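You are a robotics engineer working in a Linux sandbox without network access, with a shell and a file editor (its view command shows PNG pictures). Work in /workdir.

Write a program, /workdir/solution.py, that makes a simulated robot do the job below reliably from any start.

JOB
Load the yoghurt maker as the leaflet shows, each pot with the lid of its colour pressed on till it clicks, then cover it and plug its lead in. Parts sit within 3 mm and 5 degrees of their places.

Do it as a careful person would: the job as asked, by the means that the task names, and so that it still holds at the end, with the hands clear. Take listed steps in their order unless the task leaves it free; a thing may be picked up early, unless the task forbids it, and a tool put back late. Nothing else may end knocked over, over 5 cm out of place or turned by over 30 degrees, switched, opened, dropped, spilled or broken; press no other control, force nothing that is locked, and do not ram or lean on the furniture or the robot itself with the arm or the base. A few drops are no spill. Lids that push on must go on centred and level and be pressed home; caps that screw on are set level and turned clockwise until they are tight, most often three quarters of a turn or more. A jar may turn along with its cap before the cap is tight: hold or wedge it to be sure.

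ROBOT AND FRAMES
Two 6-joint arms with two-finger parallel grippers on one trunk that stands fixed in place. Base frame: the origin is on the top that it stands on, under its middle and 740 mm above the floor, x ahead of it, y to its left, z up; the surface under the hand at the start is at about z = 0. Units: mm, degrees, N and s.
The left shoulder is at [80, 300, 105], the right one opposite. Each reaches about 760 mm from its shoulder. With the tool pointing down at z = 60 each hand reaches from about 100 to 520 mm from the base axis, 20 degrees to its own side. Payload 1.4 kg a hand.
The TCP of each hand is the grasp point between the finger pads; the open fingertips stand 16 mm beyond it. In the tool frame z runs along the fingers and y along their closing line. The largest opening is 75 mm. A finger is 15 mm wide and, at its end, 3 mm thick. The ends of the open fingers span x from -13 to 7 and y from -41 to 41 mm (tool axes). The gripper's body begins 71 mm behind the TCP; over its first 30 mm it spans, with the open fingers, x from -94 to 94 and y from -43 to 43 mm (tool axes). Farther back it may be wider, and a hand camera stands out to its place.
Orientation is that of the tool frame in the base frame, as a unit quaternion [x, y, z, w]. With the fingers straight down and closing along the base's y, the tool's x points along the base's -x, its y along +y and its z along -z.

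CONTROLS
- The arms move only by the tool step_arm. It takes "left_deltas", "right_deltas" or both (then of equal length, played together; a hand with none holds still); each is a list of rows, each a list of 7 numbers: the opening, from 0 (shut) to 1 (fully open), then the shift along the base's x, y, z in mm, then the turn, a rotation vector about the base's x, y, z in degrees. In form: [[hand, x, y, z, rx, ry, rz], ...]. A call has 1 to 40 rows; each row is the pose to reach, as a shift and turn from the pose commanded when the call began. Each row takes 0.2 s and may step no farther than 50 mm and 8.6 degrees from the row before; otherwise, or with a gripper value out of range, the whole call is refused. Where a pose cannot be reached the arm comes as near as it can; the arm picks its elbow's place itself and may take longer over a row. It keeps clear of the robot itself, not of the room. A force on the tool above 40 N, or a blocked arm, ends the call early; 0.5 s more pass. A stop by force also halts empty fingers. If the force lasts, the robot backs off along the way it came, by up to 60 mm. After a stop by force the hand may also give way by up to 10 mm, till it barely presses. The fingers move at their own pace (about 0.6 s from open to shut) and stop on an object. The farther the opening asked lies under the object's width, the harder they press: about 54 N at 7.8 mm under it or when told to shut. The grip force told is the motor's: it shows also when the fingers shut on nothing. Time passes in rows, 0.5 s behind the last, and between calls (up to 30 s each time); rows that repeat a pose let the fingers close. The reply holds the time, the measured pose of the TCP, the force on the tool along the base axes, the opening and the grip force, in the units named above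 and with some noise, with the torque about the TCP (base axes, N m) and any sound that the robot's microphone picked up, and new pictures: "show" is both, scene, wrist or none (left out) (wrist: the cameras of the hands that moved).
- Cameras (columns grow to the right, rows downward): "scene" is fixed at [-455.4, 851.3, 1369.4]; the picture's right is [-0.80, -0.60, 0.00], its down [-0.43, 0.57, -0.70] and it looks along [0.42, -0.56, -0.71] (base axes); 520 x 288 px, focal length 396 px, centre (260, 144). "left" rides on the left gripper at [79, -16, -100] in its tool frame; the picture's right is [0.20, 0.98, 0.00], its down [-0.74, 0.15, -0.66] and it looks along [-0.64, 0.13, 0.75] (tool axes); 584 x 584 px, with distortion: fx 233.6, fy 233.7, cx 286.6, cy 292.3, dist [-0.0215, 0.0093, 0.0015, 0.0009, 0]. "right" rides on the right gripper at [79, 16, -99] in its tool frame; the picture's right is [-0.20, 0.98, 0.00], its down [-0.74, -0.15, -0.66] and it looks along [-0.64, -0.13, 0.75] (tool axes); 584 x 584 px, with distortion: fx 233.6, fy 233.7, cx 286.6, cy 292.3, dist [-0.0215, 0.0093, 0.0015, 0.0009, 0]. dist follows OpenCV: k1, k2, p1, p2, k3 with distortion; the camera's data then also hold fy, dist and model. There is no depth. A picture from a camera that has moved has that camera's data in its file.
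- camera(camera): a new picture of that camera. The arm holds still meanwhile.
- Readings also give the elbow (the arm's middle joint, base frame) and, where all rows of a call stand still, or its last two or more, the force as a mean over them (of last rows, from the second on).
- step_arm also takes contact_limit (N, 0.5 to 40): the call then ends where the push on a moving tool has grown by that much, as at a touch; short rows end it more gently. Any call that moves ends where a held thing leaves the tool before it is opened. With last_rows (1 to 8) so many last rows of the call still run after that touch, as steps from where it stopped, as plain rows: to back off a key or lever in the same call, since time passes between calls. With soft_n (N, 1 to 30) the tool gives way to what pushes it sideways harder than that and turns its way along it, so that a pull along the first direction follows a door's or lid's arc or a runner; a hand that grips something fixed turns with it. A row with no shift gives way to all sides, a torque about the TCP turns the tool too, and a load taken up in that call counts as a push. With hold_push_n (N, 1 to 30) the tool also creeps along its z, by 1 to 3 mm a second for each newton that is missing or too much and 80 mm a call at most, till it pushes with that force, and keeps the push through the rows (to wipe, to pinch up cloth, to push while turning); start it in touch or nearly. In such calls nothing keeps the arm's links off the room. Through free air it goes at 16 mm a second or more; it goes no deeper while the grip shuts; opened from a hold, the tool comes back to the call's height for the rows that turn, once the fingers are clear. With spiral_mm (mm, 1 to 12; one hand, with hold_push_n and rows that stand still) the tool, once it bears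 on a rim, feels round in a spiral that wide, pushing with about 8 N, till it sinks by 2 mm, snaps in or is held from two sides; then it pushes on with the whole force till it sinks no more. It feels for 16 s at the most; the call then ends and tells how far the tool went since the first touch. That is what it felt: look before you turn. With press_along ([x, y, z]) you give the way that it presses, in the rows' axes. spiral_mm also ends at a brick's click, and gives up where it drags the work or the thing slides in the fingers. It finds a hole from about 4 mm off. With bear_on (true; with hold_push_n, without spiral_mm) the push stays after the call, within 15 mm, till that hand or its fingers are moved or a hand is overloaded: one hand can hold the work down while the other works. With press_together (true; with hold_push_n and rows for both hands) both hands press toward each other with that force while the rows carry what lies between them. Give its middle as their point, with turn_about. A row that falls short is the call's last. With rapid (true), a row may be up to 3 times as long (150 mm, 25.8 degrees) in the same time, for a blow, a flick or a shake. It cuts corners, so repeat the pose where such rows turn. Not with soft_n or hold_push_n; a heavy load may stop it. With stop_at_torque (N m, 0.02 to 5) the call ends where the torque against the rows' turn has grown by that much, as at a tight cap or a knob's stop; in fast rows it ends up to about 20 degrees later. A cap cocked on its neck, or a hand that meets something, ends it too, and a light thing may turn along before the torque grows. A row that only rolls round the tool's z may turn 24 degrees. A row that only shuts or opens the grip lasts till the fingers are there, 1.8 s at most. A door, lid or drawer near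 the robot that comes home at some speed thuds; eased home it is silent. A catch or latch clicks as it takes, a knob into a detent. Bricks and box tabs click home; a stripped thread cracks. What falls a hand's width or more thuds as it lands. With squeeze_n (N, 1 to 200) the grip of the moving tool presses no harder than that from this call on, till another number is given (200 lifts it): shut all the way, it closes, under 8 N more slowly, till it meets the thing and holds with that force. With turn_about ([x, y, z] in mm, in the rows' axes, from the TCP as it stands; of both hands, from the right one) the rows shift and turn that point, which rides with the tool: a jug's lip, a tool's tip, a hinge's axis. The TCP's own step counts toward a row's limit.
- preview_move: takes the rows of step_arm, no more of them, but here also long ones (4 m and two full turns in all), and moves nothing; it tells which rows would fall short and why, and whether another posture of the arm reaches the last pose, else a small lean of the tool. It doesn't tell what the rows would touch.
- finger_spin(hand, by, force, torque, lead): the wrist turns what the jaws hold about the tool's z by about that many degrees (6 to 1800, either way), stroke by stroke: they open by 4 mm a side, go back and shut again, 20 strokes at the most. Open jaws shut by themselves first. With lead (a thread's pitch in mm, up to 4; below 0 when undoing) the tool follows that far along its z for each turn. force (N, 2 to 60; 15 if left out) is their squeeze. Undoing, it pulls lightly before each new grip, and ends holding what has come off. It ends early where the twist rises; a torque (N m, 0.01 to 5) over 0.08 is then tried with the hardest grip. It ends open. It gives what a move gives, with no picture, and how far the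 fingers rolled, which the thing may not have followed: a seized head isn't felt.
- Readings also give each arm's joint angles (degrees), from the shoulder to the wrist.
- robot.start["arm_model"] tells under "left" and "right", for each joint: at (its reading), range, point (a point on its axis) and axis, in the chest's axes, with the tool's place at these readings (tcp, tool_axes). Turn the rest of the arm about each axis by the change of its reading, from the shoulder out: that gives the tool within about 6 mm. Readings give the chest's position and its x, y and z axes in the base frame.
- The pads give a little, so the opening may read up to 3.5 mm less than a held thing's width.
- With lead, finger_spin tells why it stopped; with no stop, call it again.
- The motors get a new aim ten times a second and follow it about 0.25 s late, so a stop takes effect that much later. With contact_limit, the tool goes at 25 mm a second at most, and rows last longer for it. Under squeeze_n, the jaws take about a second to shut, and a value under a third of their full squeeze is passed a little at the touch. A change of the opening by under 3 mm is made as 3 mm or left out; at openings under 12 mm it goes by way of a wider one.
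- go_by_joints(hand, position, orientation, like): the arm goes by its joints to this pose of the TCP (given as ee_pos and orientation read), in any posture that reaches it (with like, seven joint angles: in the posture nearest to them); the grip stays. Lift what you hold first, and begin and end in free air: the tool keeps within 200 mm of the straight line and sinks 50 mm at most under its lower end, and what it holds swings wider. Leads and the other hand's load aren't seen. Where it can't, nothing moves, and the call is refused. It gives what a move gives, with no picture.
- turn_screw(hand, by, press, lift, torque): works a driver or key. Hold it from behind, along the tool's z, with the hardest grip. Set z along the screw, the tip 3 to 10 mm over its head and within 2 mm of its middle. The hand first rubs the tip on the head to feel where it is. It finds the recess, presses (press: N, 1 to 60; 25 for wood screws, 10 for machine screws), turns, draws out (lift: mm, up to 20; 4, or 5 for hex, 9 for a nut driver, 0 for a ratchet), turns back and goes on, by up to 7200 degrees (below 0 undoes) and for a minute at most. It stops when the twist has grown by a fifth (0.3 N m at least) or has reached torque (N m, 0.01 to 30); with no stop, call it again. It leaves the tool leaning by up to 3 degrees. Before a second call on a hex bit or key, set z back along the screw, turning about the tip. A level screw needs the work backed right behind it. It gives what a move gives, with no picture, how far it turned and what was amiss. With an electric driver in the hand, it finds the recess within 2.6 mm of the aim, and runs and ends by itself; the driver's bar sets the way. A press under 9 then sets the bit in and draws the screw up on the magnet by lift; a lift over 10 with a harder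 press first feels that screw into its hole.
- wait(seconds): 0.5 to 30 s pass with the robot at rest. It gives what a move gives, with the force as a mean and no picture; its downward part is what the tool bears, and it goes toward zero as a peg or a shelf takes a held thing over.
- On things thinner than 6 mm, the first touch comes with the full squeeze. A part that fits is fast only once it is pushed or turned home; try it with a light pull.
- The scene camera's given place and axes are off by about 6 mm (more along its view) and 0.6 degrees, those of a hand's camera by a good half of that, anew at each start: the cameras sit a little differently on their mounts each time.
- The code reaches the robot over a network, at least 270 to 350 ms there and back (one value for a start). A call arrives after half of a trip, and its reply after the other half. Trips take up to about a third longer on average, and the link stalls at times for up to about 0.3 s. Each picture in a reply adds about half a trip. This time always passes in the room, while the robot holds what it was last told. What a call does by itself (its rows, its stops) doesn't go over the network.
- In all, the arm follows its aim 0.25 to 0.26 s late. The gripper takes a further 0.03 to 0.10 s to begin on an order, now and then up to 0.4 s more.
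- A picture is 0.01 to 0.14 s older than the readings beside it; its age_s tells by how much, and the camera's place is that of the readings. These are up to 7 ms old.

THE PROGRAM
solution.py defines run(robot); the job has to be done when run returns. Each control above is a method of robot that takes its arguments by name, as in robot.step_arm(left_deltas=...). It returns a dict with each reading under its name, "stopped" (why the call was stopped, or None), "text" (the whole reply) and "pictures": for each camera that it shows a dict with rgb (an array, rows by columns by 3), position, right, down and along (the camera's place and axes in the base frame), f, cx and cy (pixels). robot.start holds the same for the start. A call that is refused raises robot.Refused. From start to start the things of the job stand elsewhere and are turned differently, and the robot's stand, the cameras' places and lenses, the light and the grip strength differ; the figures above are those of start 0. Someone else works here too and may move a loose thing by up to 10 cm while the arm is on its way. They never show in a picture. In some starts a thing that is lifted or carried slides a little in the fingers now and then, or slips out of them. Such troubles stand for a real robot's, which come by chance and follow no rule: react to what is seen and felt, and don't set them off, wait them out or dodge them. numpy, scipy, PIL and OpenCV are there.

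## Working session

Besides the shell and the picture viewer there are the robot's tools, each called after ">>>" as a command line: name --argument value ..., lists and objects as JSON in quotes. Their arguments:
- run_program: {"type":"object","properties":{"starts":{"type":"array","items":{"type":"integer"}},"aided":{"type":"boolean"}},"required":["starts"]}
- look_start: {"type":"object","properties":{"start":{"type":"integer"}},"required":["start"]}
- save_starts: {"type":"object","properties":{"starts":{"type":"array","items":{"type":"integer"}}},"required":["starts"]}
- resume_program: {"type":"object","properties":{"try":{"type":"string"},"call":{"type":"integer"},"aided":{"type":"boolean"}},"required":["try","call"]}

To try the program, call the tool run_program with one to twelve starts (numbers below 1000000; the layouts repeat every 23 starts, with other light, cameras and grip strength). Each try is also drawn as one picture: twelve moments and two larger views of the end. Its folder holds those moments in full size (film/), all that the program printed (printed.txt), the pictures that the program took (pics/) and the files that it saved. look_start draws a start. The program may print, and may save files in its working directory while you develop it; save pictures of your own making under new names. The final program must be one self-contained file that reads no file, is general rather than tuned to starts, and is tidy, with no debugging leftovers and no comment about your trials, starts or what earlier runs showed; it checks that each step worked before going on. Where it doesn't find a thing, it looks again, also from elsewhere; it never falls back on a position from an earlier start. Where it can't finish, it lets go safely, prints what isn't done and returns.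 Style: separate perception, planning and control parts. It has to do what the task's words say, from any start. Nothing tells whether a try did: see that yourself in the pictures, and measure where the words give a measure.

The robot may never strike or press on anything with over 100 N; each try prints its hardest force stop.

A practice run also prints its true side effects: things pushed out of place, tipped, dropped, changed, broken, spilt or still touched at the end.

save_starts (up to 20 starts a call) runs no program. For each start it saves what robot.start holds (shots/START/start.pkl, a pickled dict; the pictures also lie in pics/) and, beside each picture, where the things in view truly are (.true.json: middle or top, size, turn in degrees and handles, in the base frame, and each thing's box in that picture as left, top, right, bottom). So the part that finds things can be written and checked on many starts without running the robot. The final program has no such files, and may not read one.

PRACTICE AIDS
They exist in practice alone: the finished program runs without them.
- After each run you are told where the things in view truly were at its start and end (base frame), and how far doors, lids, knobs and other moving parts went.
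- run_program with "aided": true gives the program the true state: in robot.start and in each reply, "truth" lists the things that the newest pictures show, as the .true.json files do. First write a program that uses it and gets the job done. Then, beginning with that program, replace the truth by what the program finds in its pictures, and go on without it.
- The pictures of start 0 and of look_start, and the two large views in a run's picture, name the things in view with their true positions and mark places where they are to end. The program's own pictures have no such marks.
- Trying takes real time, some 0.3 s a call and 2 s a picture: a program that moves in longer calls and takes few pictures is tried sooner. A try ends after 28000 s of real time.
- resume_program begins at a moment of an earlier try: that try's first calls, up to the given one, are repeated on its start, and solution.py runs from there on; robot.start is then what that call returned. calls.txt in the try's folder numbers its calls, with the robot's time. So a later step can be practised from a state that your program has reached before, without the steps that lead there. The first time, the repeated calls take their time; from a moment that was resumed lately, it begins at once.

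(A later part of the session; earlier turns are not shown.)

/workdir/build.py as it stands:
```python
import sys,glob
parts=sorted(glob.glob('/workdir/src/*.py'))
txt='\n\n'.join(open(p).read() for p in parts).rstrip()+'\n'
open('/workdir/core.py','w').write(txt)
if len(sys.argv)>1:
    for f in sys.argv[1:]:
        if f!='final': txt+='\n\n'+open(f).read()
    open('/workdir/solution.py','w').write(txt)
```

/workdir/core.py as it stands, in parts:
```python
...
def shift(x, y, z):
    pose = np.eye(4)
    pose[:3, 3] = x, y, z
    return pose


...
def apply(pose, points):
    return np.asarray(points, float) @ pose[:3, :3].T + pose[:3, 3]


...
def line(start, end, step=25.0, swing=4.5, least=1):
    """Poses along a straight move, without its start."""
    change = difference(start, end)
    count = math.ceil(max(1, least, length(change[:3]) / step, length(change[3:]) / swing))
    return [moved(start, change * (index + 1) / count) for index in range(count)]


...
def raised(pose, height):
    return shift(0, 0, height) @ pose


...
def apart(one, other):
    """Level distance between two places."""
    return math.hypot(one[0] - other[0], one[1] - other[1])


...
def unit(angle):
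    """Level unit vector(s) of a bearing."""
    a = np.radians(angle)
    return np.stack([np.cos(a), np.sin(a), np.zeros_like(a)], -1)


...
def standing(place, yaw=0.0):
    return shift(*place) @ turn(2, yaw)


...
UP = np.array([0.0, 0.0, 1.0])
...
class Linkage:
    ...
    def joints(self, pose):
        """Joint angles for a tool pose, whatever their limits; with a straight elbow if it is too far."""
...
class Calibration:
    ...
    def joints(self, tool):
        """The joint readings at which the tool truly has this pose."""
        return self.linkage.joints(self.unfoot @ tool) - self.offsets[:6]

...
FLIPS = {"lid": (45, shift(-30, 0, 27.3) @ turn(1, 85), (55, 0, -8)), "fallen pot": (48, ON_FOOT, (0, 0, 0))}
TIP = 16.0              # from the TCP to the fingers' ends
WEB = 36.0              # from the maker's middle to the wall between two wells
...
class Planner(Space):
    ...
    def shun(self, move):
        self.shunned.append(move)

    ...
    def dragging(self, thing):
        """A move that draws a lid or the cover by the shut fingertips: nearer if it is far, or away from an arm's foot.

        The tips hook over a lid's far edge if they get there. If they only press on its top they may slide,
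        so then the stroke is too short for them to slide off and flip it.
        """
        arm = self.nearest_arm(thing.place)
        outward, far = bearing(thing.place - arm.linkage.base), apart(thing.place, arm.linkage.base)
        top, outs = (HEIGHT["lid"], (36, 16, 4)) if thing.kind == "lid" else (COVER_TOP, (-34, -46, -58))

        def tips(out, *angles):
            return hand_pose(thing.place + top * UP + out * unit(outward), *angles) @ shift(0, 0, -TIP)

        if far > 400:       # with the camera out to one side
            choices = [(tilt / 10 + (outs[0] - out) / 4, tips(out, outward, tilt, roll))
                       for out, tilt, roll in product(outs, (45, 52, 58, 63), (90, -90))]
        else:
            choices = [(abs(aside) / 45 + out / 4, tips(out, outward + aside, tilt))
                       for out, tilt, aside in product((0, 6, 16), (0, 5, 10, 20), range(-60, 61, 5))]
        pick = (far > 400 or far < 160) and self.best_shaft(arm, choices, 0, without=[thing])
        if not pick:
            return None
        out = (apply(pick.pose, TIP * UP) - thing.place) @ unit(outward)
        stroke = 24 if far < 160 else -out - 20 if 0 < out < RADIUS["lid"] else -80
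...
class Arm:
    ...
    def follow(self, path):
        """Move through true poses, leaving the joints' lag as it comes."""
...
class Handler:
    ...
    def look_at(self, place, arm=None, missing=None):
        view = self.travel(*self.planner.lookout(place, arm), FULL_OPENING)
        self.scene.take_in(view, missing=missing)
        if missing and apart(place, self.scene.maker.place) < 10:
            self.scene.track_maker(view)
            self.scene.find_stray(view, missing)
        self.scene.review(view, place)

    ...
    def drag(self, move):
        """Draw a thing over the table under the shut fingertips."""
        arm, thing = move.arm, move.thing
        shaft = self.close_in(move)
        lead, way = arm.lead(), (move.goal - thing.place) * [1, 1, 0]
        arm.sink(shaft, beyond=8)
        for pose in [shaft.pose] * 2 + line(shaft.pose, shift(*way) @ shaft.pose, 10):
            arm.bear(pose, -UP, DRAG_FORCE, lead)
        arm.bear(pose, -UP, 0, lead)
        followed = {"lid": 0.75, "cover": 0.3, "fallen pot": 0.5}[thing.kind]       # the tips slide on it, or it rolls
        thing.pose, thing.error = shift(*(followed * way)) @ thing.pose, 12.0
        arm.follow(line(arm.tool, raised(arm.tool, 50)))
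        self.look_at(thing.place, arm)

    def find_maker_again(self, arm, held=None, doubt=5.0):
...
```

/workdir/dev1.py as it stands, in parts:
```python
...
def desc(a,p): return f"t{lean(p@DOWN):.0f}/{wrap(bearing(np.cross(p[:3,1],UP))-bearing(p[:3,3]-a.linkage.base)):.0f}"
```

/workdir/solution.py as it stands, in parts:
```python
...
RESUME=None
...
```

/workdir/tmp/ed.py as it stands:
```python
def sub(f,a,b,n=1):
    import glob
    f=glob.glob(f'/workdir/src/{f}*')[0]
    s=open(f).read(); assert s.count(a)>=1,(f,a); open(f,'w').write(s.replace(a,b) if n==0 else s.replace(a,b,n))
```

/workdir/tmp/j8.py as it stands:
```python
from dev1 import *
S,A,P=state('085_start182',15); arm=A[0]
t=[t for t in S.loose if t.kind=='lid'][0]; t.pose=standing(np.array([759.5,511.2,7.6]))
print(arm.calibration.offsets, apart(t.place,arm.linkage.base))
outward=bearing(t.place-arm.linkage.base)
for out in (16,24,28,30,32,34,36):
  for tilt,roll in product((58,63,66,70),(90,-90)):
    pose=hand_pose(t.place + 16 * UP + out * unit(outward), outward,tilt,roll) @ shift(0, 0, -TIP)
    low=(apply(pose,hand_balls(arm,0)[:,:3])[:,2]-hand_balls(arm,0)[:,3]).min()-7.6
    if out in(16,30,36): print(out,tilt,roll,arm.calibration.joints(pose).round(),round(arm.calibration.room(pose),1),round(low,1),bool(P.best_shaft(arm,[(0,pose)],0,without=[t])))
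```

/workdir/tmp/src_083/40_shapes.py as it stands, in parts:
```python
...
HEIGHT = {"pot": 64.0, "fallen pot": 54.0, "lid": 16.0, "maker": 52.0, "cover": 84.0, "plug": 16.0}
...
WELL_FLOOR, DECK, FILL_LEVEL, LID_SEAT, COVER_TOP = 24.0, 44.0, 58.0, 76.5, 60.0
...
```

```bash
cd /workdir && PYTHONPATH=tmp python3 - <<'E'
from ed import sub
sub('65','''        top, outs = (HEIGHT["lid"], (36, 16, 4)) if thing.kind == "lid" else (COVER_TOP, (-34, -46, -58))
''','''        top, outs, tilts = DRAGS[thing.kind]
''')
sub('65','''product(outs, (45, 52, 58, 63), (90, -90))]''','''product(outs, tilts, (90, -90))]''')
sub('65','''TIP = 16.0  ''','''# For what is out of reach: the height of the fingertips on it, how far beyond its middle they may go, the hand's leans.
DRAGS = {"lid": (HEIGHT["lid"], (36, 32, 16, 4), (45, 52, 58, 63, 67, 70)),
         "cover": (COVER_TOP, (-34, -46, -58), (45, 52, 58, 63))}
TIP = 16.0  ''')
sub('75','''        thing.pose, thing.error = shift(*(followed * way)) @ thing.pose, 12.0
        arm.follow(line(arm.tool, raised(arm.tool, 50)))
        self.look_at(thing.place, arm)
''','''        was, thing.pose, thing.error = thing.place, shift(*(followed * way)) @ thing.pose, 12.0
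        arm.follow(line(arm.tool, raised(arm.tool, 50)))
        self.look_at(thing.place, arm)
        if any(other.kind == thing.kind and apart(other.place, was) < 5 for other in self.scene.loose):
            self.planner.shun(move)
''')
E
cat >> tmp/j8.py <<'E'
print()
for p in ((770.3,518.2,0),(759.5,511.2,7.6),(758,511,5.2),(751.8,477.8,7.8),(739.5,505.5,5.7)):
    t.pose=standing(np.array(p,float)); P.shunned=[]
    for k in range(4):
        m=P.dragging(t); o=(apply(m.pick.pose,16*UP)-t.place)@unit(outward)
        print(p,desc(arm,m.pick.pose),round(o),round(m.cost,1),round(apart(m.goal,t.place)),arm.calibration.joints(m.pick.pose)[2].round(),end=' | ') if k==0 else print(desc(arm,m.pick.pose),round(o),round(m.cost,1),end=' | ')
        P.shun(m)
    print()
E
./mk 085_start182 15 16; ./py tmp/j8.py | tail -5; grep -n "def place" -A3 src/40_shapes.py; grep -n "COVER_TOP" src/40*.py
```

```text
564 988s STEP 15 lid_pot ('yellow', 5) cpu88
(770.3, 518.2, 0) t67/90 16 23.4 36 29.0 | t63/-90 4 23.8 | t67/90 16 29.4 | t63/-90 4 29.8 | 
(759.5, 511.2, 7.6) t70/90 32 18.0 80 31.0 | t70/-90 32 18.1 | t63/90 16 20.7 | t63/-90 16 20.8 | 
(758, 511, 5.2) t70/90 32 18.2 80 33.0 | t70/-90 32 18.2 | t63/90 16 20.6 | t63/-90 16 20.7 | 
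(751.8, 477.8, 7.8) t67/90 36 15.9 80 39.0 | t67/-90 36 15.9 | t58/90 16 20.2 | t58/-90 16 20.2 | 
(739.5, 505.5, 5.7) t63/90 36 15.7 80 35.0 | t63/-90 36 15.7 | t58/90 16 20.1 | t58/-90 16 20.1 | 
31:    def place(self):
32-        return self.pose[:3, 3]
33-
34-    @property
--
69:def placed(pose, rows):
70-    """Edge samples given in a frame with this pose."""
71-    return np.c_[apply(pose, rows[:, :3]), rows[:, 3:6] @ pose[:3, :3].T, rows[:, 6:]]
72-
13:WELL_FLOOR, DECK, FILL_LEVEL, LID_SEAT, COVER_TOP = 24.0, 44.0, 58.0, 76.5, 60.0
49:            return raised(self.pose, COVER_TOP), 16.0, 24.0
```

>>> resume_program --try "085_start182" --call 564 --aided true

```text
start 182: the program ran to its end; ended at 1193 s after 113 calls; force stops 0; side effects: none; picture: runs/086_start182/film.png
truly, at the start (base frame, mm): yoghurt maker middle [467.0, 180.0, 26.0], turned -135.0 degrees; plain yoghurt pot middle [53.0, 83.0, 32.0], turned -61.0 degrees; damson yoghurt pot middle [271.0, -87.0, 32.0], turned -143.0 degrees; quince yoghurt pot middle [285.0, 92.0, 32.0], turned -144.0 degrees; damson yoghurt pot middle [433.0, -77.0, 32.0], turned 6.0 degrees; quince yoghurt pot middle [236.0, 235.0, 32.0], turned -4.0 degrees; damson yoghurt pot middle [358.0, -12.0, 32.0], turned -144.0 degrees; clear cover middle [813.0, 287.0, 42.0], turned -133.0 degrees; white pot lid middle [593.0, 423.0, 8.0], turned -141.0 degrees; purple pot lid middle [698.0, 405.0, 8.0], turned -66.0 degrees; yellow pot lid middle [504.0, 452.0, 8.0], turned 144.0 degrees; purple pot lid middle [370.0, 408.0, 8.0], turned 143.0 degrees; yellow pot lid middle [142.0, -139.0, 8.0], turned -126.0 degrees; purple pot lid middle [426.0, 554.0, 8.0], turned -51.0 degrees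; yellow pot lid middle [756.0, 509.0, 8.0], turned -95.0 degrees; lead plug middle [535.0, 356.0, 8.0], turned 45.0 degrees
truly, at the end (base frame, mm): yoghurt maker middle [469.0, 168.0, 26.0], turned -106.0 degrees; plain yoghurt pot middle [470.0, 160.0, 56.0], turned 31.0 degrees; damson yoghurt pot middle [418.0, 211.0, 56.0], turned -95.0 degrees; quince yoghurt pot middle [400.0, 142.0, 56.0], turned -111.0 degrees; damson yoghurt pot middle [540.0, 179.0, 56.0], turned 33.0 degrees; quince yoghurt pot middle [521.0, 108.0, 56.0], turned -46.0 degrees; damson yoghurt pot middle [450.0, 92.0, 56.0], turned -111.0 degrees; quince yoghurt pot middle [488.0, 229.0, 56.0], turned -16.0 degrees; clear cover middle [813.0, 287.0, 42.0], turned -133.0 degrees; white pot lid middle [470.0, 160.0, 84.0], turned 155.0 degrees; purple pot lid middle [540.0, 179.0, 84.0], turned -151.0 degrees; yellow pot lid middle [400.0, 142.0, 84.0], turned 115.0 degrees; purple pot lid middle [418.0, 211.0, 84.0], turned 110.0 degrees; yellow pot lid middle [488.0, 229.0, 84.0], turned -56.0 degrees; purple pot lid middle [450.0, 92.0, 84.0], turned -99.0 degrees; yellow pot lid middle [521.0, 108.0, 84.0], turned -135.0 degrees
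The maker is loaded, covered and plugged in.
calls 677 time 1192.7 cpu 6
```

```bash
cd /workdir; W=150 ./trc 086_start182 564 640 | grep -v drift | head -48; grep -h "plan . drag .* cover" runs/0[678][0-9]_*/trace.txt -c | tr '\n' ' '
```

```text
564 0s STEP 15 lid_pot ('yellow', 5) cpu1
564 0s plan 1 drag left yellow lid [770.3 518.2   0. ] t67/90 [735.9 507.7   0. ] 23.57
567 1001s  confirm yellow lid True [759.1 510.8   8. ] 0.96/44 ([756., 509.,   0.]), 0)
567 1001s plan 1 drag left yellow lid [759.1 510.8   8. ] t70/90 [682.5 487.7   8. ] 17.79
570 1006s  confirm yellow lid True [758.3 509.8   9.2] 1.00/46 ([756., 509.,   0.]), 0)
589 1030s  sink -1.2 off [1.  0.5] F [1.  0.3 5.1]
590 1031s   bear 7.0 [ 2.4  2.3 -4.1  0.1 -1.1  0.2] [-3.9 -1.5  8.6] False
591 1033s   bear 7.0 [ 2.5  2.3 -4.5  0.1 -1.3  0.2] [-2.2 -0.3  9.9] False
592 1034s   bear 7.0 [ 5.   3.4 -4.4  0.6 -2.3  0.4] [4.1 1.6 6.6] False
593 1036s   bear 7.0 [ 5.8  3.8 -4.4  0.7 -2.4  0.6] [5.5 1.5 7.1] False
594 1038s   bear 7.0 [ 5.7  3.9 -4.6  0.5 -2.4  0.5] [5.  1.5 6.9] False
595 1039s   bear 7.0 [ 6.   4.2 -4.6  0.5 -2.3  0.6] [4.2 0.7 6.8] False
596 1041s   bear 7.0 [ 6.5  4.1 -4.4  0.5 -2.   0.5] [4.4 0.3 5.7] False
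597 1042s   bear 7.0 [ 6.5  4.1 -4.7  0.4 -1.9  0.5] [3.1 0.  6.8] False
598 1044s   bear 7.0 [ 7.3  5.  -4.9  0.3 -2.   0.5] [4.3 1.2 7.3] False
599 1046s   bear 7.0 [ 7.7  4.6 -5.   0.4 -1.7  0.5] [4.  1.2 5.8] False
600 1048s   bear 0 [ 7.8  4.   0.1  0.2 -1.9  0.4] [-0.4 -0.2  0.4] False
601 1050s lookout [701.5 493.2   9.2]
604 1061s  confirm yellow lid True [692.1 491.    5.2] 1.00/47 ([689., 489.,   0.]), 0)
604 1061s plan 1 drag left yellow lid [692.1 491.    5.2] t52/90 [615.5 467.8   5.2] 14.3
607 1073s  confirm yellow lid True [692.  491.3   5.4] 0.96/44 ([689., 489.,   0.]), 0)
607 1073s plan 1 drag left yellow lid [692.  491.3   5.4] t52/90 [615.5 468.1   5.4] 14.3
610 1078s  confirm yellow lid True [691.  490.3   6.4] 1.00/46 ([689., 489.,   0.]), 0)
624 1095s  sink -4.48 off [0.8 0.1] F [2.5 1.7 5.6]
625 1097s   bear 7.0 [ 4.2  2.3 -7.5  0.3 -1.5  0.5] [-2.  -0.8  8.6] False
626 1099s   bear 7.0 [ 4.5  2.3 -7.9  0.3 -1.7  0.6] [-1.5  0.6  9.2] False
627 1100s   bear 7.0 [ 7.6  3.7 -7.5  0.6 -2.8  0.7] [2.9 0.6 8. ] False
628 1102s   bear 7.0 [ 7.7  4.3 -7.3  0.4 -2.7  1.1] [4.4 2.4 7.4] False
629 1104s   bear 7.0 [ 7.6  5.1 -7.3  0.3 -2.6  1.3] [3.2 1.1 7.4] False
630 1105s   bear 7.0 [ 8.   5.2 -7.5  0.3 -2.6  1.3] [2.8 1.3 7.7] False
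631 1107s   bear 7.0 [ 8.5  5.2 -7.6  0.3 -2.4  1.3] [3.4 0.7 7. ] False
632 1108s   bear 7.0 [ 8.8  5.6 -7.9  0.2 -2.5  1.3] [3.9 1.2 6.9] False
633 1110s   bear 7.0 [ 7.8  5.2 -8.   0.2 -2.3  1.2] [3.1 2.  7.6] False
634 1112s   bear 7.0 [ 8.2  5.9 -8.1  0.2 -2.3  1.2] [3.9 0.8 7.4] False
635 1114s   bear 0 [ 7.   4.9 -3.7 -0.2 -2.2  0.9] [-0.3 -0.2  0.6] False
636 1116s lookout [634.3 473.6   6.4]
638 1125s  confirm yellow lid True [622.  470.4   3.7] 1.00/46 ([620., 468.,   0.]), 0)
638 1125s plan 1 fit left yellow lid [622.  470.4   3.7] t35/0 [518.7 109.9  79. ] 6.71
640 1129s  confirm yellow lid True [621.5 470.4   4.5] 1.00/47 ([620., 468.,   0.]), 0)
640 1129s plan 1 fit left yellow lid [621.5 470.4   4.5] t35/0 [518.7 109.9  79. ] 6.71
0 0 0 0 0 0 0 0 0 0 0 0 0 2 0 0 0 0 0 0 0 3 0 0 0 0 0 0 0 0 0 0 0 0 0 0 0 0 0 0 0 0 0 0 0 0 0 0 0 0 0 0 0 0 0 3 0 0 0 0 0 0 0 5 1 0 0 0 0 0 0 0 0 0 0 0 0 0 0 0 0 17 0 0 0 0 0 0 0 0 0 0 0 0 0 0 0 0 0 0 0 0 0 0 0 
```

```bash
cd /workdir && rm -rf tmp/src_086; cp -r src tmp/src_086; ./mk 085_start182 15 99; grep -A42 -m1 "STEP 16" runs/079_start159/trace.txt | grep "plan\|confirm\|sink" | cut -c1-140; grep  "plan . drag .* cover" runs/079_start159/trace.txt | cut -c1-140
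```

```text
564 988s STEP 15 lid_pot ('yellow', 5) cpu88
670 1207s plan 1 drag left cover [828.2 281.9   0. ] t63/90 [748.2 283.8   0. ] 15.4
672 1218s  confirm cover True [812.  287.1  10.7] 0.80/37 (array([813., 287.,   0.]), 0)
672 1218s plan 1 drag left cover [812.  287.1  10.7] t58/90 [732.  288.4  10.7] 14.9
675 1222s  confirm cover True [813.9 291.9   8.8] 0.80/41 (array([813., 287.,   0.]), 0)
696 1249s  sink 0.44 off [2.7 0.2] F [ 2.7 -0.4  5.2]
711 1277s  confirm cover True [798.  287.3   8.2] 0.97/56 (array([799., 287.,   0.]), 0)
711 1277s plan 1 drag left cover [798.  287.3   8.2] t52/90 [718.  288.7   8.2] 14.5
714 1289s  confirm cover False [798.  287.3   8.2] 0.47/25 (array([799., 287.,   0.]), 0)
714 1289s plan 0
717 1301s  confirm cover True [797.6 287.2   6.5] 0.97/56 (array([799., 287.,   0.]), 0)
717 1301s plan 1 drag left cover [797.6 287.2   6.5] t52/90 [717.6 288.6   6.5] 14.5
720 1313s  confirm cover False [797.6 287.2   6.5] 0.43/23 (array([799., 287.,   0.]), 0)
720 1313s plan 0
723 1325s  confirm cover True [798.2 288.    7. ] 0.95/55 (array([799., 287.,   0.]), 0)
723 1325s plan 1 drag left cover [798.2 288.    7. ] t52/90 [718.2 289.3   7. ] 14.5
726 1336s  confirm cover False [798.2 288.    7. ] 0.51/27 (array([799., 287.,   0.]), 0)
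726 1336s plan 0
729 1348s  confirm cover True [798.1 287.5   7. ] 0.97/56 (array([799., 287.,   0.]), 0)
729 1348s plan 1 drag left cover [798.1 287.5   7. ] t52/90 [718.1 288.9   7. ] 14.5
732 1360s  confirm cover False [798.1 287.5   7. ] 0.50/26 (array([799., 287.,   0.]), 0)
732 1360s plan 0
735 1372s  confirm cover True [798.1 287.8   6.9] 0.97/56 (array([799., 287.,   0.]), 0)
735 1372s plan 1 drag left cover [798.1 287.8   6.9] t52/90 [718.1 289.2   6.9] 14.5
738 1384s  confirm cover False [798.1 287.8   6.9] 0.40/21 (array([799., 287.,   0.]), 0)
670 1207s plan 1 drag left cover [828.2 281.9   0. ] t63/90 [748.2 283.8   0. ] 15.4
672 1218s plan 1 drag left cover [812.  287.1  10.7] t58/90 [732.  288.4  10.7] 14.9
711 1277s plan 1 drag left cover [798.  287.3   8.2] t52/90 [718.  288.7   8.2] 14.5
717 1301s plan 1 drag left cover [797.6 287.2   6.5] t52/90 [717.6 288.6   6.5] 14.5
723 1325s plan 1 drag left cover [798.2 288.    7. ] t52/90 [718.2 289.3   7. ] 14.5
729 1348s plan 1 drag left cover [798.1 287.5   7. ] t52/90 [718.1 288.9   7. ] 14.5
735 1372s plan 1 drag left cover [798.1 287.8   6.9] t52/90 [718.1 289.2   6.9] 14.5
741 1396s plan 1 drag left cover [797.8 287.1   6.6] t52/90 [717.8 288.5   6.6] 14.5
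747 1420s plan 1 drag left cover [798.3 287.3   6.7] t52/90 [718.3 288.7   6.7] 14.5
754 1444s plan 1 drag left cover [797.5 288.4   6.5] t52/90 [717.5 289.7   6.5] 14.5
761 1469s plan 1 drag left cover [798.  288.4   7.1] t52/90 [718.  289.6   7.1] 14.5
769 1496s plan 1 drag left cover [797.7 287.5   6.7] t52/90 [717.7 288.8   6.7] 14.5
775 1520s plan 1 drag left cover [797.9 288.3   6.7] t52/90 [717.9 289.6   6.7] 14.5
781 1543s plan 1 drag left cover [798.1 288.4   6.8] t52/90 [718.1 289.7   6.8] 14.5
787 1567s plan 1 drag left cover [798.  287.9   6.5] t52/90 [718.  289.2   6.5] 14.5
793 1591s plan 1 drag left cover [797.6 287.1   6.6] t52/90 [717.6 288.5   6.6] 14.5
796 1603s plan 1 drag left cover [796.9 286.1  11.1] t52/90 [716.9 287.6  11.1] 14.5
```

>>> resume_program --try "085_start182" --call 564 --aided true

```text
start 182: the program ran to its end; ended at 1738 s after 413 calls; force stops 0; side effects: none; picture: runs/087_start182/film.png
truly, at the start (base frame, mm): yoghurt maker middle [467.0, 180.0, 26.0], turned -135.0 degrees; plain yoghurt pot middle [53.0, 83.0, 32.0], turned -61.0 degrees; damson yoghurt pot middle [271.0, -87.0, 32.0], turned -143.0 degrees; quince yoghurt pot middle [285.0, 92.0, 32.0], turned -144.0 degrees; damson yoghurt pot middle [433.0, -77.0, 32.0], turned 6.0 degrees; quince yoghurt pot middle [236.0, 235.0, 32.0], turned -4.0 degrees; damson yoghurt pot middle [358.0, -12.0, 32.0], turned -144.0 degrees; clear cover middle [813.0, 287.0, 42.0], turned -133.0 degrees; white pot lid middle [593.0, 423.0, 8.0], turned -141.0 degrees; purple pot lid middle [698.0, 405.0, 8.0], turned -66.0 degrees; yellow pot lid middle [504.0, 452.0, 8.0], turned 144.0 degrees; purple pot lid middle [370.0, 408.0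, 8.0], turned 143.0 degrees; yellow pot lid middle [142.0, -139.0, 8.0], turned -126.0 degrees; purple pot lid middle [426.0, 554.0, 8.0], turned -51.0 degrees; yellow pot lid middle [756.0, 509.0, 8.0], turned -95.0 degrees; lead plug middle [535.0, 356.0, 8.0], turned 45.0 degrees
truly, at the end (base frame, mm): yoghurt maker middle [469.0, 168.0, 26.0], turned -106.0 degrees; plain yoghurt pot middle [470.0, 160.0, 56.0], turned 31.0 degrees; damson yoghurt pot middle [418.0, 211.0, 56.0], turned -95.0 degrees; quince yoghurt pot middle [400.0, 142.0, 56.0], turned -111.0 degrees; damson yoghurt pot middle [540.0, 179.0, 56.0], turned 33.0 degrees; quince yoghurt pot middle [521.0, 108.0, 56.0], turned -46.0 degrees; quince yoghurt pot middle [488.0, 229.0, 56.0], turned -16.0 degrees; clear cover middle [471.0, 160.0, 86.0], turned -120.0 degrees; white pot lid middle [470.0, 160.0, 84.0], turned 155.0 degrees; purple pot lid middle [540.0, 179.0, 84.0], turned -151.0 degrees; yellow pot lid middle [400.0, 142.0, 84.0], turned 115.0 degrees; purple pot lid middle [418.0, 211.0, 84.0], turned 110.0 degrees; yellow pot lid middle [488.0, 229.0, 84.0], turned -56.0 degrees; purple pot lid middle [450.0, 92.0, 84.0], turned -99.0 degrees; yellow pot lid middle [521.0, 108.0, 84.0], turned -133.0 degrees; lead plug middle [509.0, 302.0, 23.0], turned 164.0 degrees
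The maker is loaded, covered and plugged in.
calls 977 time 1737.5 cpu 23
```

```bash
cd /workdir; sed -n '/STEP 16/,/STEP 17/p' runs/087_start182/trace.txt | grep "plan\|confirm\|sink" | cut -c1-140; sed -n '/STEP 16/,/STEP 17/p' runs/087_start182/trace.txt | grep -m14 bear | cut -c1-120
```

```text
678 1190s plan 1 drag left cover [828.8 279.9   0. ] t63/90 [748.9 282.    0. ] 15.4
681 1202s  confirm cover False [828.8 279.9   0. ] 0.53/25 (array([813., 287.,   0.]), 0)
681 1202s plan 0
685 1215s  confirm cover True [812.4 286.5   6.8] 0.95/55 (array([813., 287.,   0.]), 0)
685 1215s plan 1 drag left cover [812.4 286.5   6.8] t58/90 [732.4 287.9   6.8] 14.9
688 1227s  confirm cover True [814.  286.9   8.1] 0.75/39 (array([813., 287.,   0.]), 0)
688 1227s plan 1 drag left cover [814.  286.9   8.1] t58/90 [734.  288.2   8.1] 14.9
691 1231s  confirm cover True [813.9 286.8   8.2] 0.88/45 (array([813., 287.,   0.]), 0)
711 1256s  sink -0.16 off [1.9 0.3] F [1.5 0.4 6.3]
725 1283s  confirm cover True [805.6 286.1   8.4] 0.90/52 (array([806., 288.,   0.]), 0)
725 1283s plan 1 drag left cover [805.6 286.1   8.4] t58/90 [725.7 287.6   8.4] 14.8
728 1295s  confirm cover True [806.1 286.3   9.5] 0.75/39 (array([806., 288.,   0.]), 0)
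728 1295s plan 1 drag left cover [806.1 286.3   9.5] t58/90 [726.1 287.8   9.5] 14.8
731 1299s  confirm cover True [805.8 286.5   8.7] 0.74/39 (array([806., 288.,   0.]), 0)
747 1319s  sink -0.54 off [ 2.2 -0.5] F [-0.6 -0.1  6.1]
761 1345s  confirm cover True [804.4 287.2   5.9] 0.81/47 (array([798., 288.,   0.]), 0)
761 1345s plan 1 drag left cover [804.4 287.2   5.9] t58/-90 [729.7 315.9   5.9] 14.8
764 1357s  confirm cover True [796.9 292.1   9.9] 0.88/38 (array([798., 288.,   0.]), 0)
764 1357s plan 1 drag left cover [796.9 292.1   9.9] t52/-90 [716.9 293.    9.9] 14.5
767 1362s  confirm cover True [797.9 291.1   9.7] 0.92/49 (array([798., 288.,   0.]), 0)
783 1382s  sink 0.45 off [ 2.2 -0.4] F [ 3.  -0.1  5.2]
798 1410s plan 1 drag left cover [815.2 291.    0. ] t58/-90 [735.2 291.9   0. ] 15.0
801 1422s  confirm cover True [792.1 292.5  10.1] 0.93/41 (array([793., 288.,   0.]), 0)
801 1422s plan 1 drag left cover [792.1 292.5  10.1] t52/-90 [712.1 293.3  10.1] 14.3
804 1427s  confirm cover True [793.5 291.7   8.7] 0.92/49 (array([793., 288.,   0.]), 0)
822 1449s  sink -0.41 off [-0.5  0.1] F [-1.6 -0.6  6.9]
838 1479s plan 1 drag left cover [811.5 290.8   0. ] t58/-90 [731.5 291.8   0. ] 14.9
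841 1491s  confirm cover True [786.9 293.2  10.7] 0.88/37 (array([788., 288.,   0.]), 0)
841 1491s plan 1 stage left cover [786.9 293.2  10.7] t72/-0 [375. 390.   0.] 9.04
844 1499s  confirm cover True [785.  291.2   9.6] 0.88/38 (array([788., 288.,   0.]), 0)
851 1508s  sink 0.65 off [-0.1  0.2] F [-0.6  0.7  0.8]
873 1554s  sink 0.3 off [1.5 0.1] F [-3.  -0.8  7.5]
878 1560s plan 1 fit left cover [377.6 390.1   0. ] t25/0 [470.3 162.3  47.1] 1.74
880 1566s  confirm cover True [376.8 392.9   3.3] 0.91/40 (array([380., 390.,   0.]), 0)
880 1566s plan 1 fit left cover [376.8 392.9   3.3] t25/-0 [470.3 162.3  47.1] 1.74
883 1570s  confirm cover True [377.1 393.2   3.6] 0.86/38 (array([380., 390.,   0.]), 0)
891 1580s  sink -1.13 off [-0.8  0. ] F [0.  0.  1.5]
916 1622s  sink 0.13 off [-1.3  0.7] F [-8.3  2.4  7.6]
712 1258s   bear 7.0 [ 3.6  0.7 -2.7 -0.  -0.7  0.3] [-5.3 -0.3  9. ] True
713 1260s   bear 7.0 [ 4.6  0.8 -3.3 -0.1 -1.   0.2] [-6.4 -0.3 10.7] True
714 1261s   bear 7.0 [ 8.8  1.2 -3.2  0.1 -2.4  0.4] [ 5.  -0.3  7.9] True
715 1263s   bear 7.0 [ 9.4  2.1 -3.2  0.3 -2.3  0.6] [5.4 0.3 7.8] True
716 1264s   bear 7.0 [ 9.7  2.2 -3.5  0.3 -2.2  0.7] [5.1 0.4 8.3] True
717 1266s   bear 7.0 [10.   2.1 -3.6  0.4 -2.1  0.6] [ 5.4 -0.1  7.1] True
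718 1268s   bear 7.0 [10.   1.9 -3.9  0.4 -2.1  0.7] [ 5.2 -0.4  7.5] True
719 1269s   bear 7.0 [11.1  2.4 -4.   0.5 -2.1  0.8] [4.6 0.2 7.4] True
720 1271s   bear 7.0 [10.5  2.7 -4.1  0.5 -1.9  0.8] [ 3.7 -0.1  7.6] True
721 1272s   bear 7.0 [10.9  3.2 -4.3  0.6 -1.7  0.8] [ 2.7 -0.3  7.4] True
722 1275s   bear 0 [ 9.6  0.4  0.9 -0.4 -1.7  0.4] [1.4 0.4 1.1] True
748 1321s   bear 7.0 [ 5.6  0.4 -3.  -0.  -1.4  0.2] [-5.7  0.1  7.4] True
749 1322s   bear 7.0 [ 6.2  0.1 -3.4  0.  -1.5  0.2] [-2.4  0.2  9.6] True
750 1324s   bear 7.0 [10.1  1.  -3.4  0.2 -2.9  0.4] [5.  0.5 7.7] True
```

```bash
cd /workdir && for r in runs/079_* runs/085_*; do echo -n "$(basename $r): "; sed -n '/STEP 16/,/STEP 17/p' $r/trace.txt | grep "bear 4 \|stopped in" | sed 's/.*stopped in.*/STOP/; s/.*\] *\[ *\([-0-9.]*\) *\([-0-9.]*\) *\([-0-9.]*\) *\].*/\3/' | tr '\n' ' '; echo; done;  W=150 ./trc 085_start184 676 730 | grep -v "drift\|maker\| load" | head -30; sed -n '/STEP 16/,/STEP 17/p' runs/079_start166/trace.txt | grep -B4 "stopped in" | cut -c1-130
```

```text
079_start158: 11.4 15.3 7.9 3.7 4.4 7.5 10.5 
079_start159: 9.1 7. 6.8 2.1 7.1 8.2 8.6 
079_start160: 6.8 5.4 4.4 3.7 5.8 6. 7.5 
079_start161: 7.1 12.6 8. 5.6 4.4 5.2 7.3 
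079_start162: 12.8 11.3 10. 8.2 9.9 10.1 13.2 
079_start163: 10.8 10.9 11.1 12. 6.9 12.6 12.7 
079_start164: 10.7 15.3 9.9 9.4 6.4 9.7 10.2 
079_start165: 
079_start166: 10.3 15.1 13.3 8.6 3.4 10.5 STOP 9.2 15.4 10.3 7. 5.9 10.3 10.5 
079_start167: 8.8 14.9 7.6 4.4 4.3 8.1 11.5 
085_start178: 9.9 15. 9. 1.9 2.4 10.2 7.8 
085_start179: 10.8 15.5 14.4 5. 2.6 8.6 9.7 
085_start180: 10.5 14.1 7.4 5.5 4.5 5.5 6.8 
085_start181: 9.7 11.6 7.3 3.8 3.4 9.2 6.6 
085_start182: 
085_start183: 10.6 11.1 5.5 0.7 5.2 6.1 7.8 
085_start184: 8.8 17.4 STOP 13.3 18.8 11.8 7.8 7.8 12.2 10.9 
085_start185: 11.1 10.3 6.9 4.1 4.8 7.6 6.1 
085_start186: 14.6 15.6 15. 10.6 6.8 10.8 13.7 
085_start187: 10.2 12.4 9.4 6.2 4.5 8.5 10.5 
676 1343s ! stopped in row 2 (right hand): the force on the tool passed its limit at 40 N (the readings are from after the stop); the commanded pose i
676 1343s TROUBLE put_cover_on the right arm was stopped
692 1376s  sink -4.56 off [0.3 0.2] F [0.3 0.4 6.8]
696 1383s plan 1 fit right cover [532.6  21.5   0. ] t35/0 [ 295.7 -305.1   43.1] 2.82
698 1386s  confirm cover True [528.9  19.5   6.7] 1.00/42 ([532.,  20.,   0.]), 0)
698 1386s plan 1 fit right cover [528.9  19.5   6.7] t35/0 [ 295.7 -305.1   43.1] 2.72
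701 1391s  confirm cover True [528.3  19.3   7. ] 1.00/43 ([532.,  20.,   0.]), 0)
707 1399s  sink -0.88 off [-0.8 -0.1] F [4.7 2.8 0.8]
730 1444s  sink 4.21 off [-1.4 -0.1] F [-5.7  0.4 12. ]
587 1143s   bear 4 [-1.6 -4.   0.9 -0.6  0.1 -0.1] [-7.2 11.  13.3] False
588 1146s   bear 4 [-0.  -0.6  2.  -0.2 -0.  -0.2] [-10.2   2.2   8.6] False
589 1148s   bear 4 [-0.4  3.5  2.   0.4  0.3  0.2] [-8.3 -4.2  3.4] False
590 1151s   bear 4 [-2.7  4.2  0.5  0.5  0.8  0.2] [ 0.6 -0.9 10.5] False
591 1152s ! stopped in row 3 (right hand): the force on the tool passed its limit at 40 N (the readings are from after the stop); 
```

```bash
cd /workdir && python3 build.py; python3 tmp/lint.py; python3 build.py final; cp solution.py tmp/final_087.py; grep -c "RESUME\|truth\|pickle" solution.py; awk 'length>120' solution.py | wc -l; diff tmp/final_083.py solution.py
```

```text
0
0
1478a1479,1481
> # For what is out of reach: the height of the fingertips on it, how far beyond its middle they may go, the hand's leans.
> DRAGS = {"lid": (HEIGHT["lid"], (36, 32, 16, 4), (45, 52, 58, 63, 67, 70)),
>          "cover": (COVER_TOP, (-34, -46, -58), (45, 52, 58, 63))}
1622c1625
<         top, outs = (HEIGHT["lid"], (36, 16, 4)) if thing.kind == "lid" else (COVER_TOP, (-34, -46, -58))
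---
>         top, outs, tilts = DRAGS[thing.kind]
1629c1632
<                        for out, tilt, roll in product(outs, (45, 52, 58, 63), (90, -90))]
---
>                        for out, tilt, roll in product(outs, tilts, (90, -90))]
2086c2089
<         thing.pose, thing.error = shift(*(followed * way)) @ thing.pose, 12.0
---
>         was, thing.pose, thing.error = thing.place, shift(*(followed * way)) @ thing.pose, 12.0
2088a2092,2093
>         if any(other.kind == thing.kind and apart(other.place, was) < 5 for other in self.scene.loose):
>             self.planner.shun(move)
2474a2480
>             print(f"Setback: {trouble}.")
```

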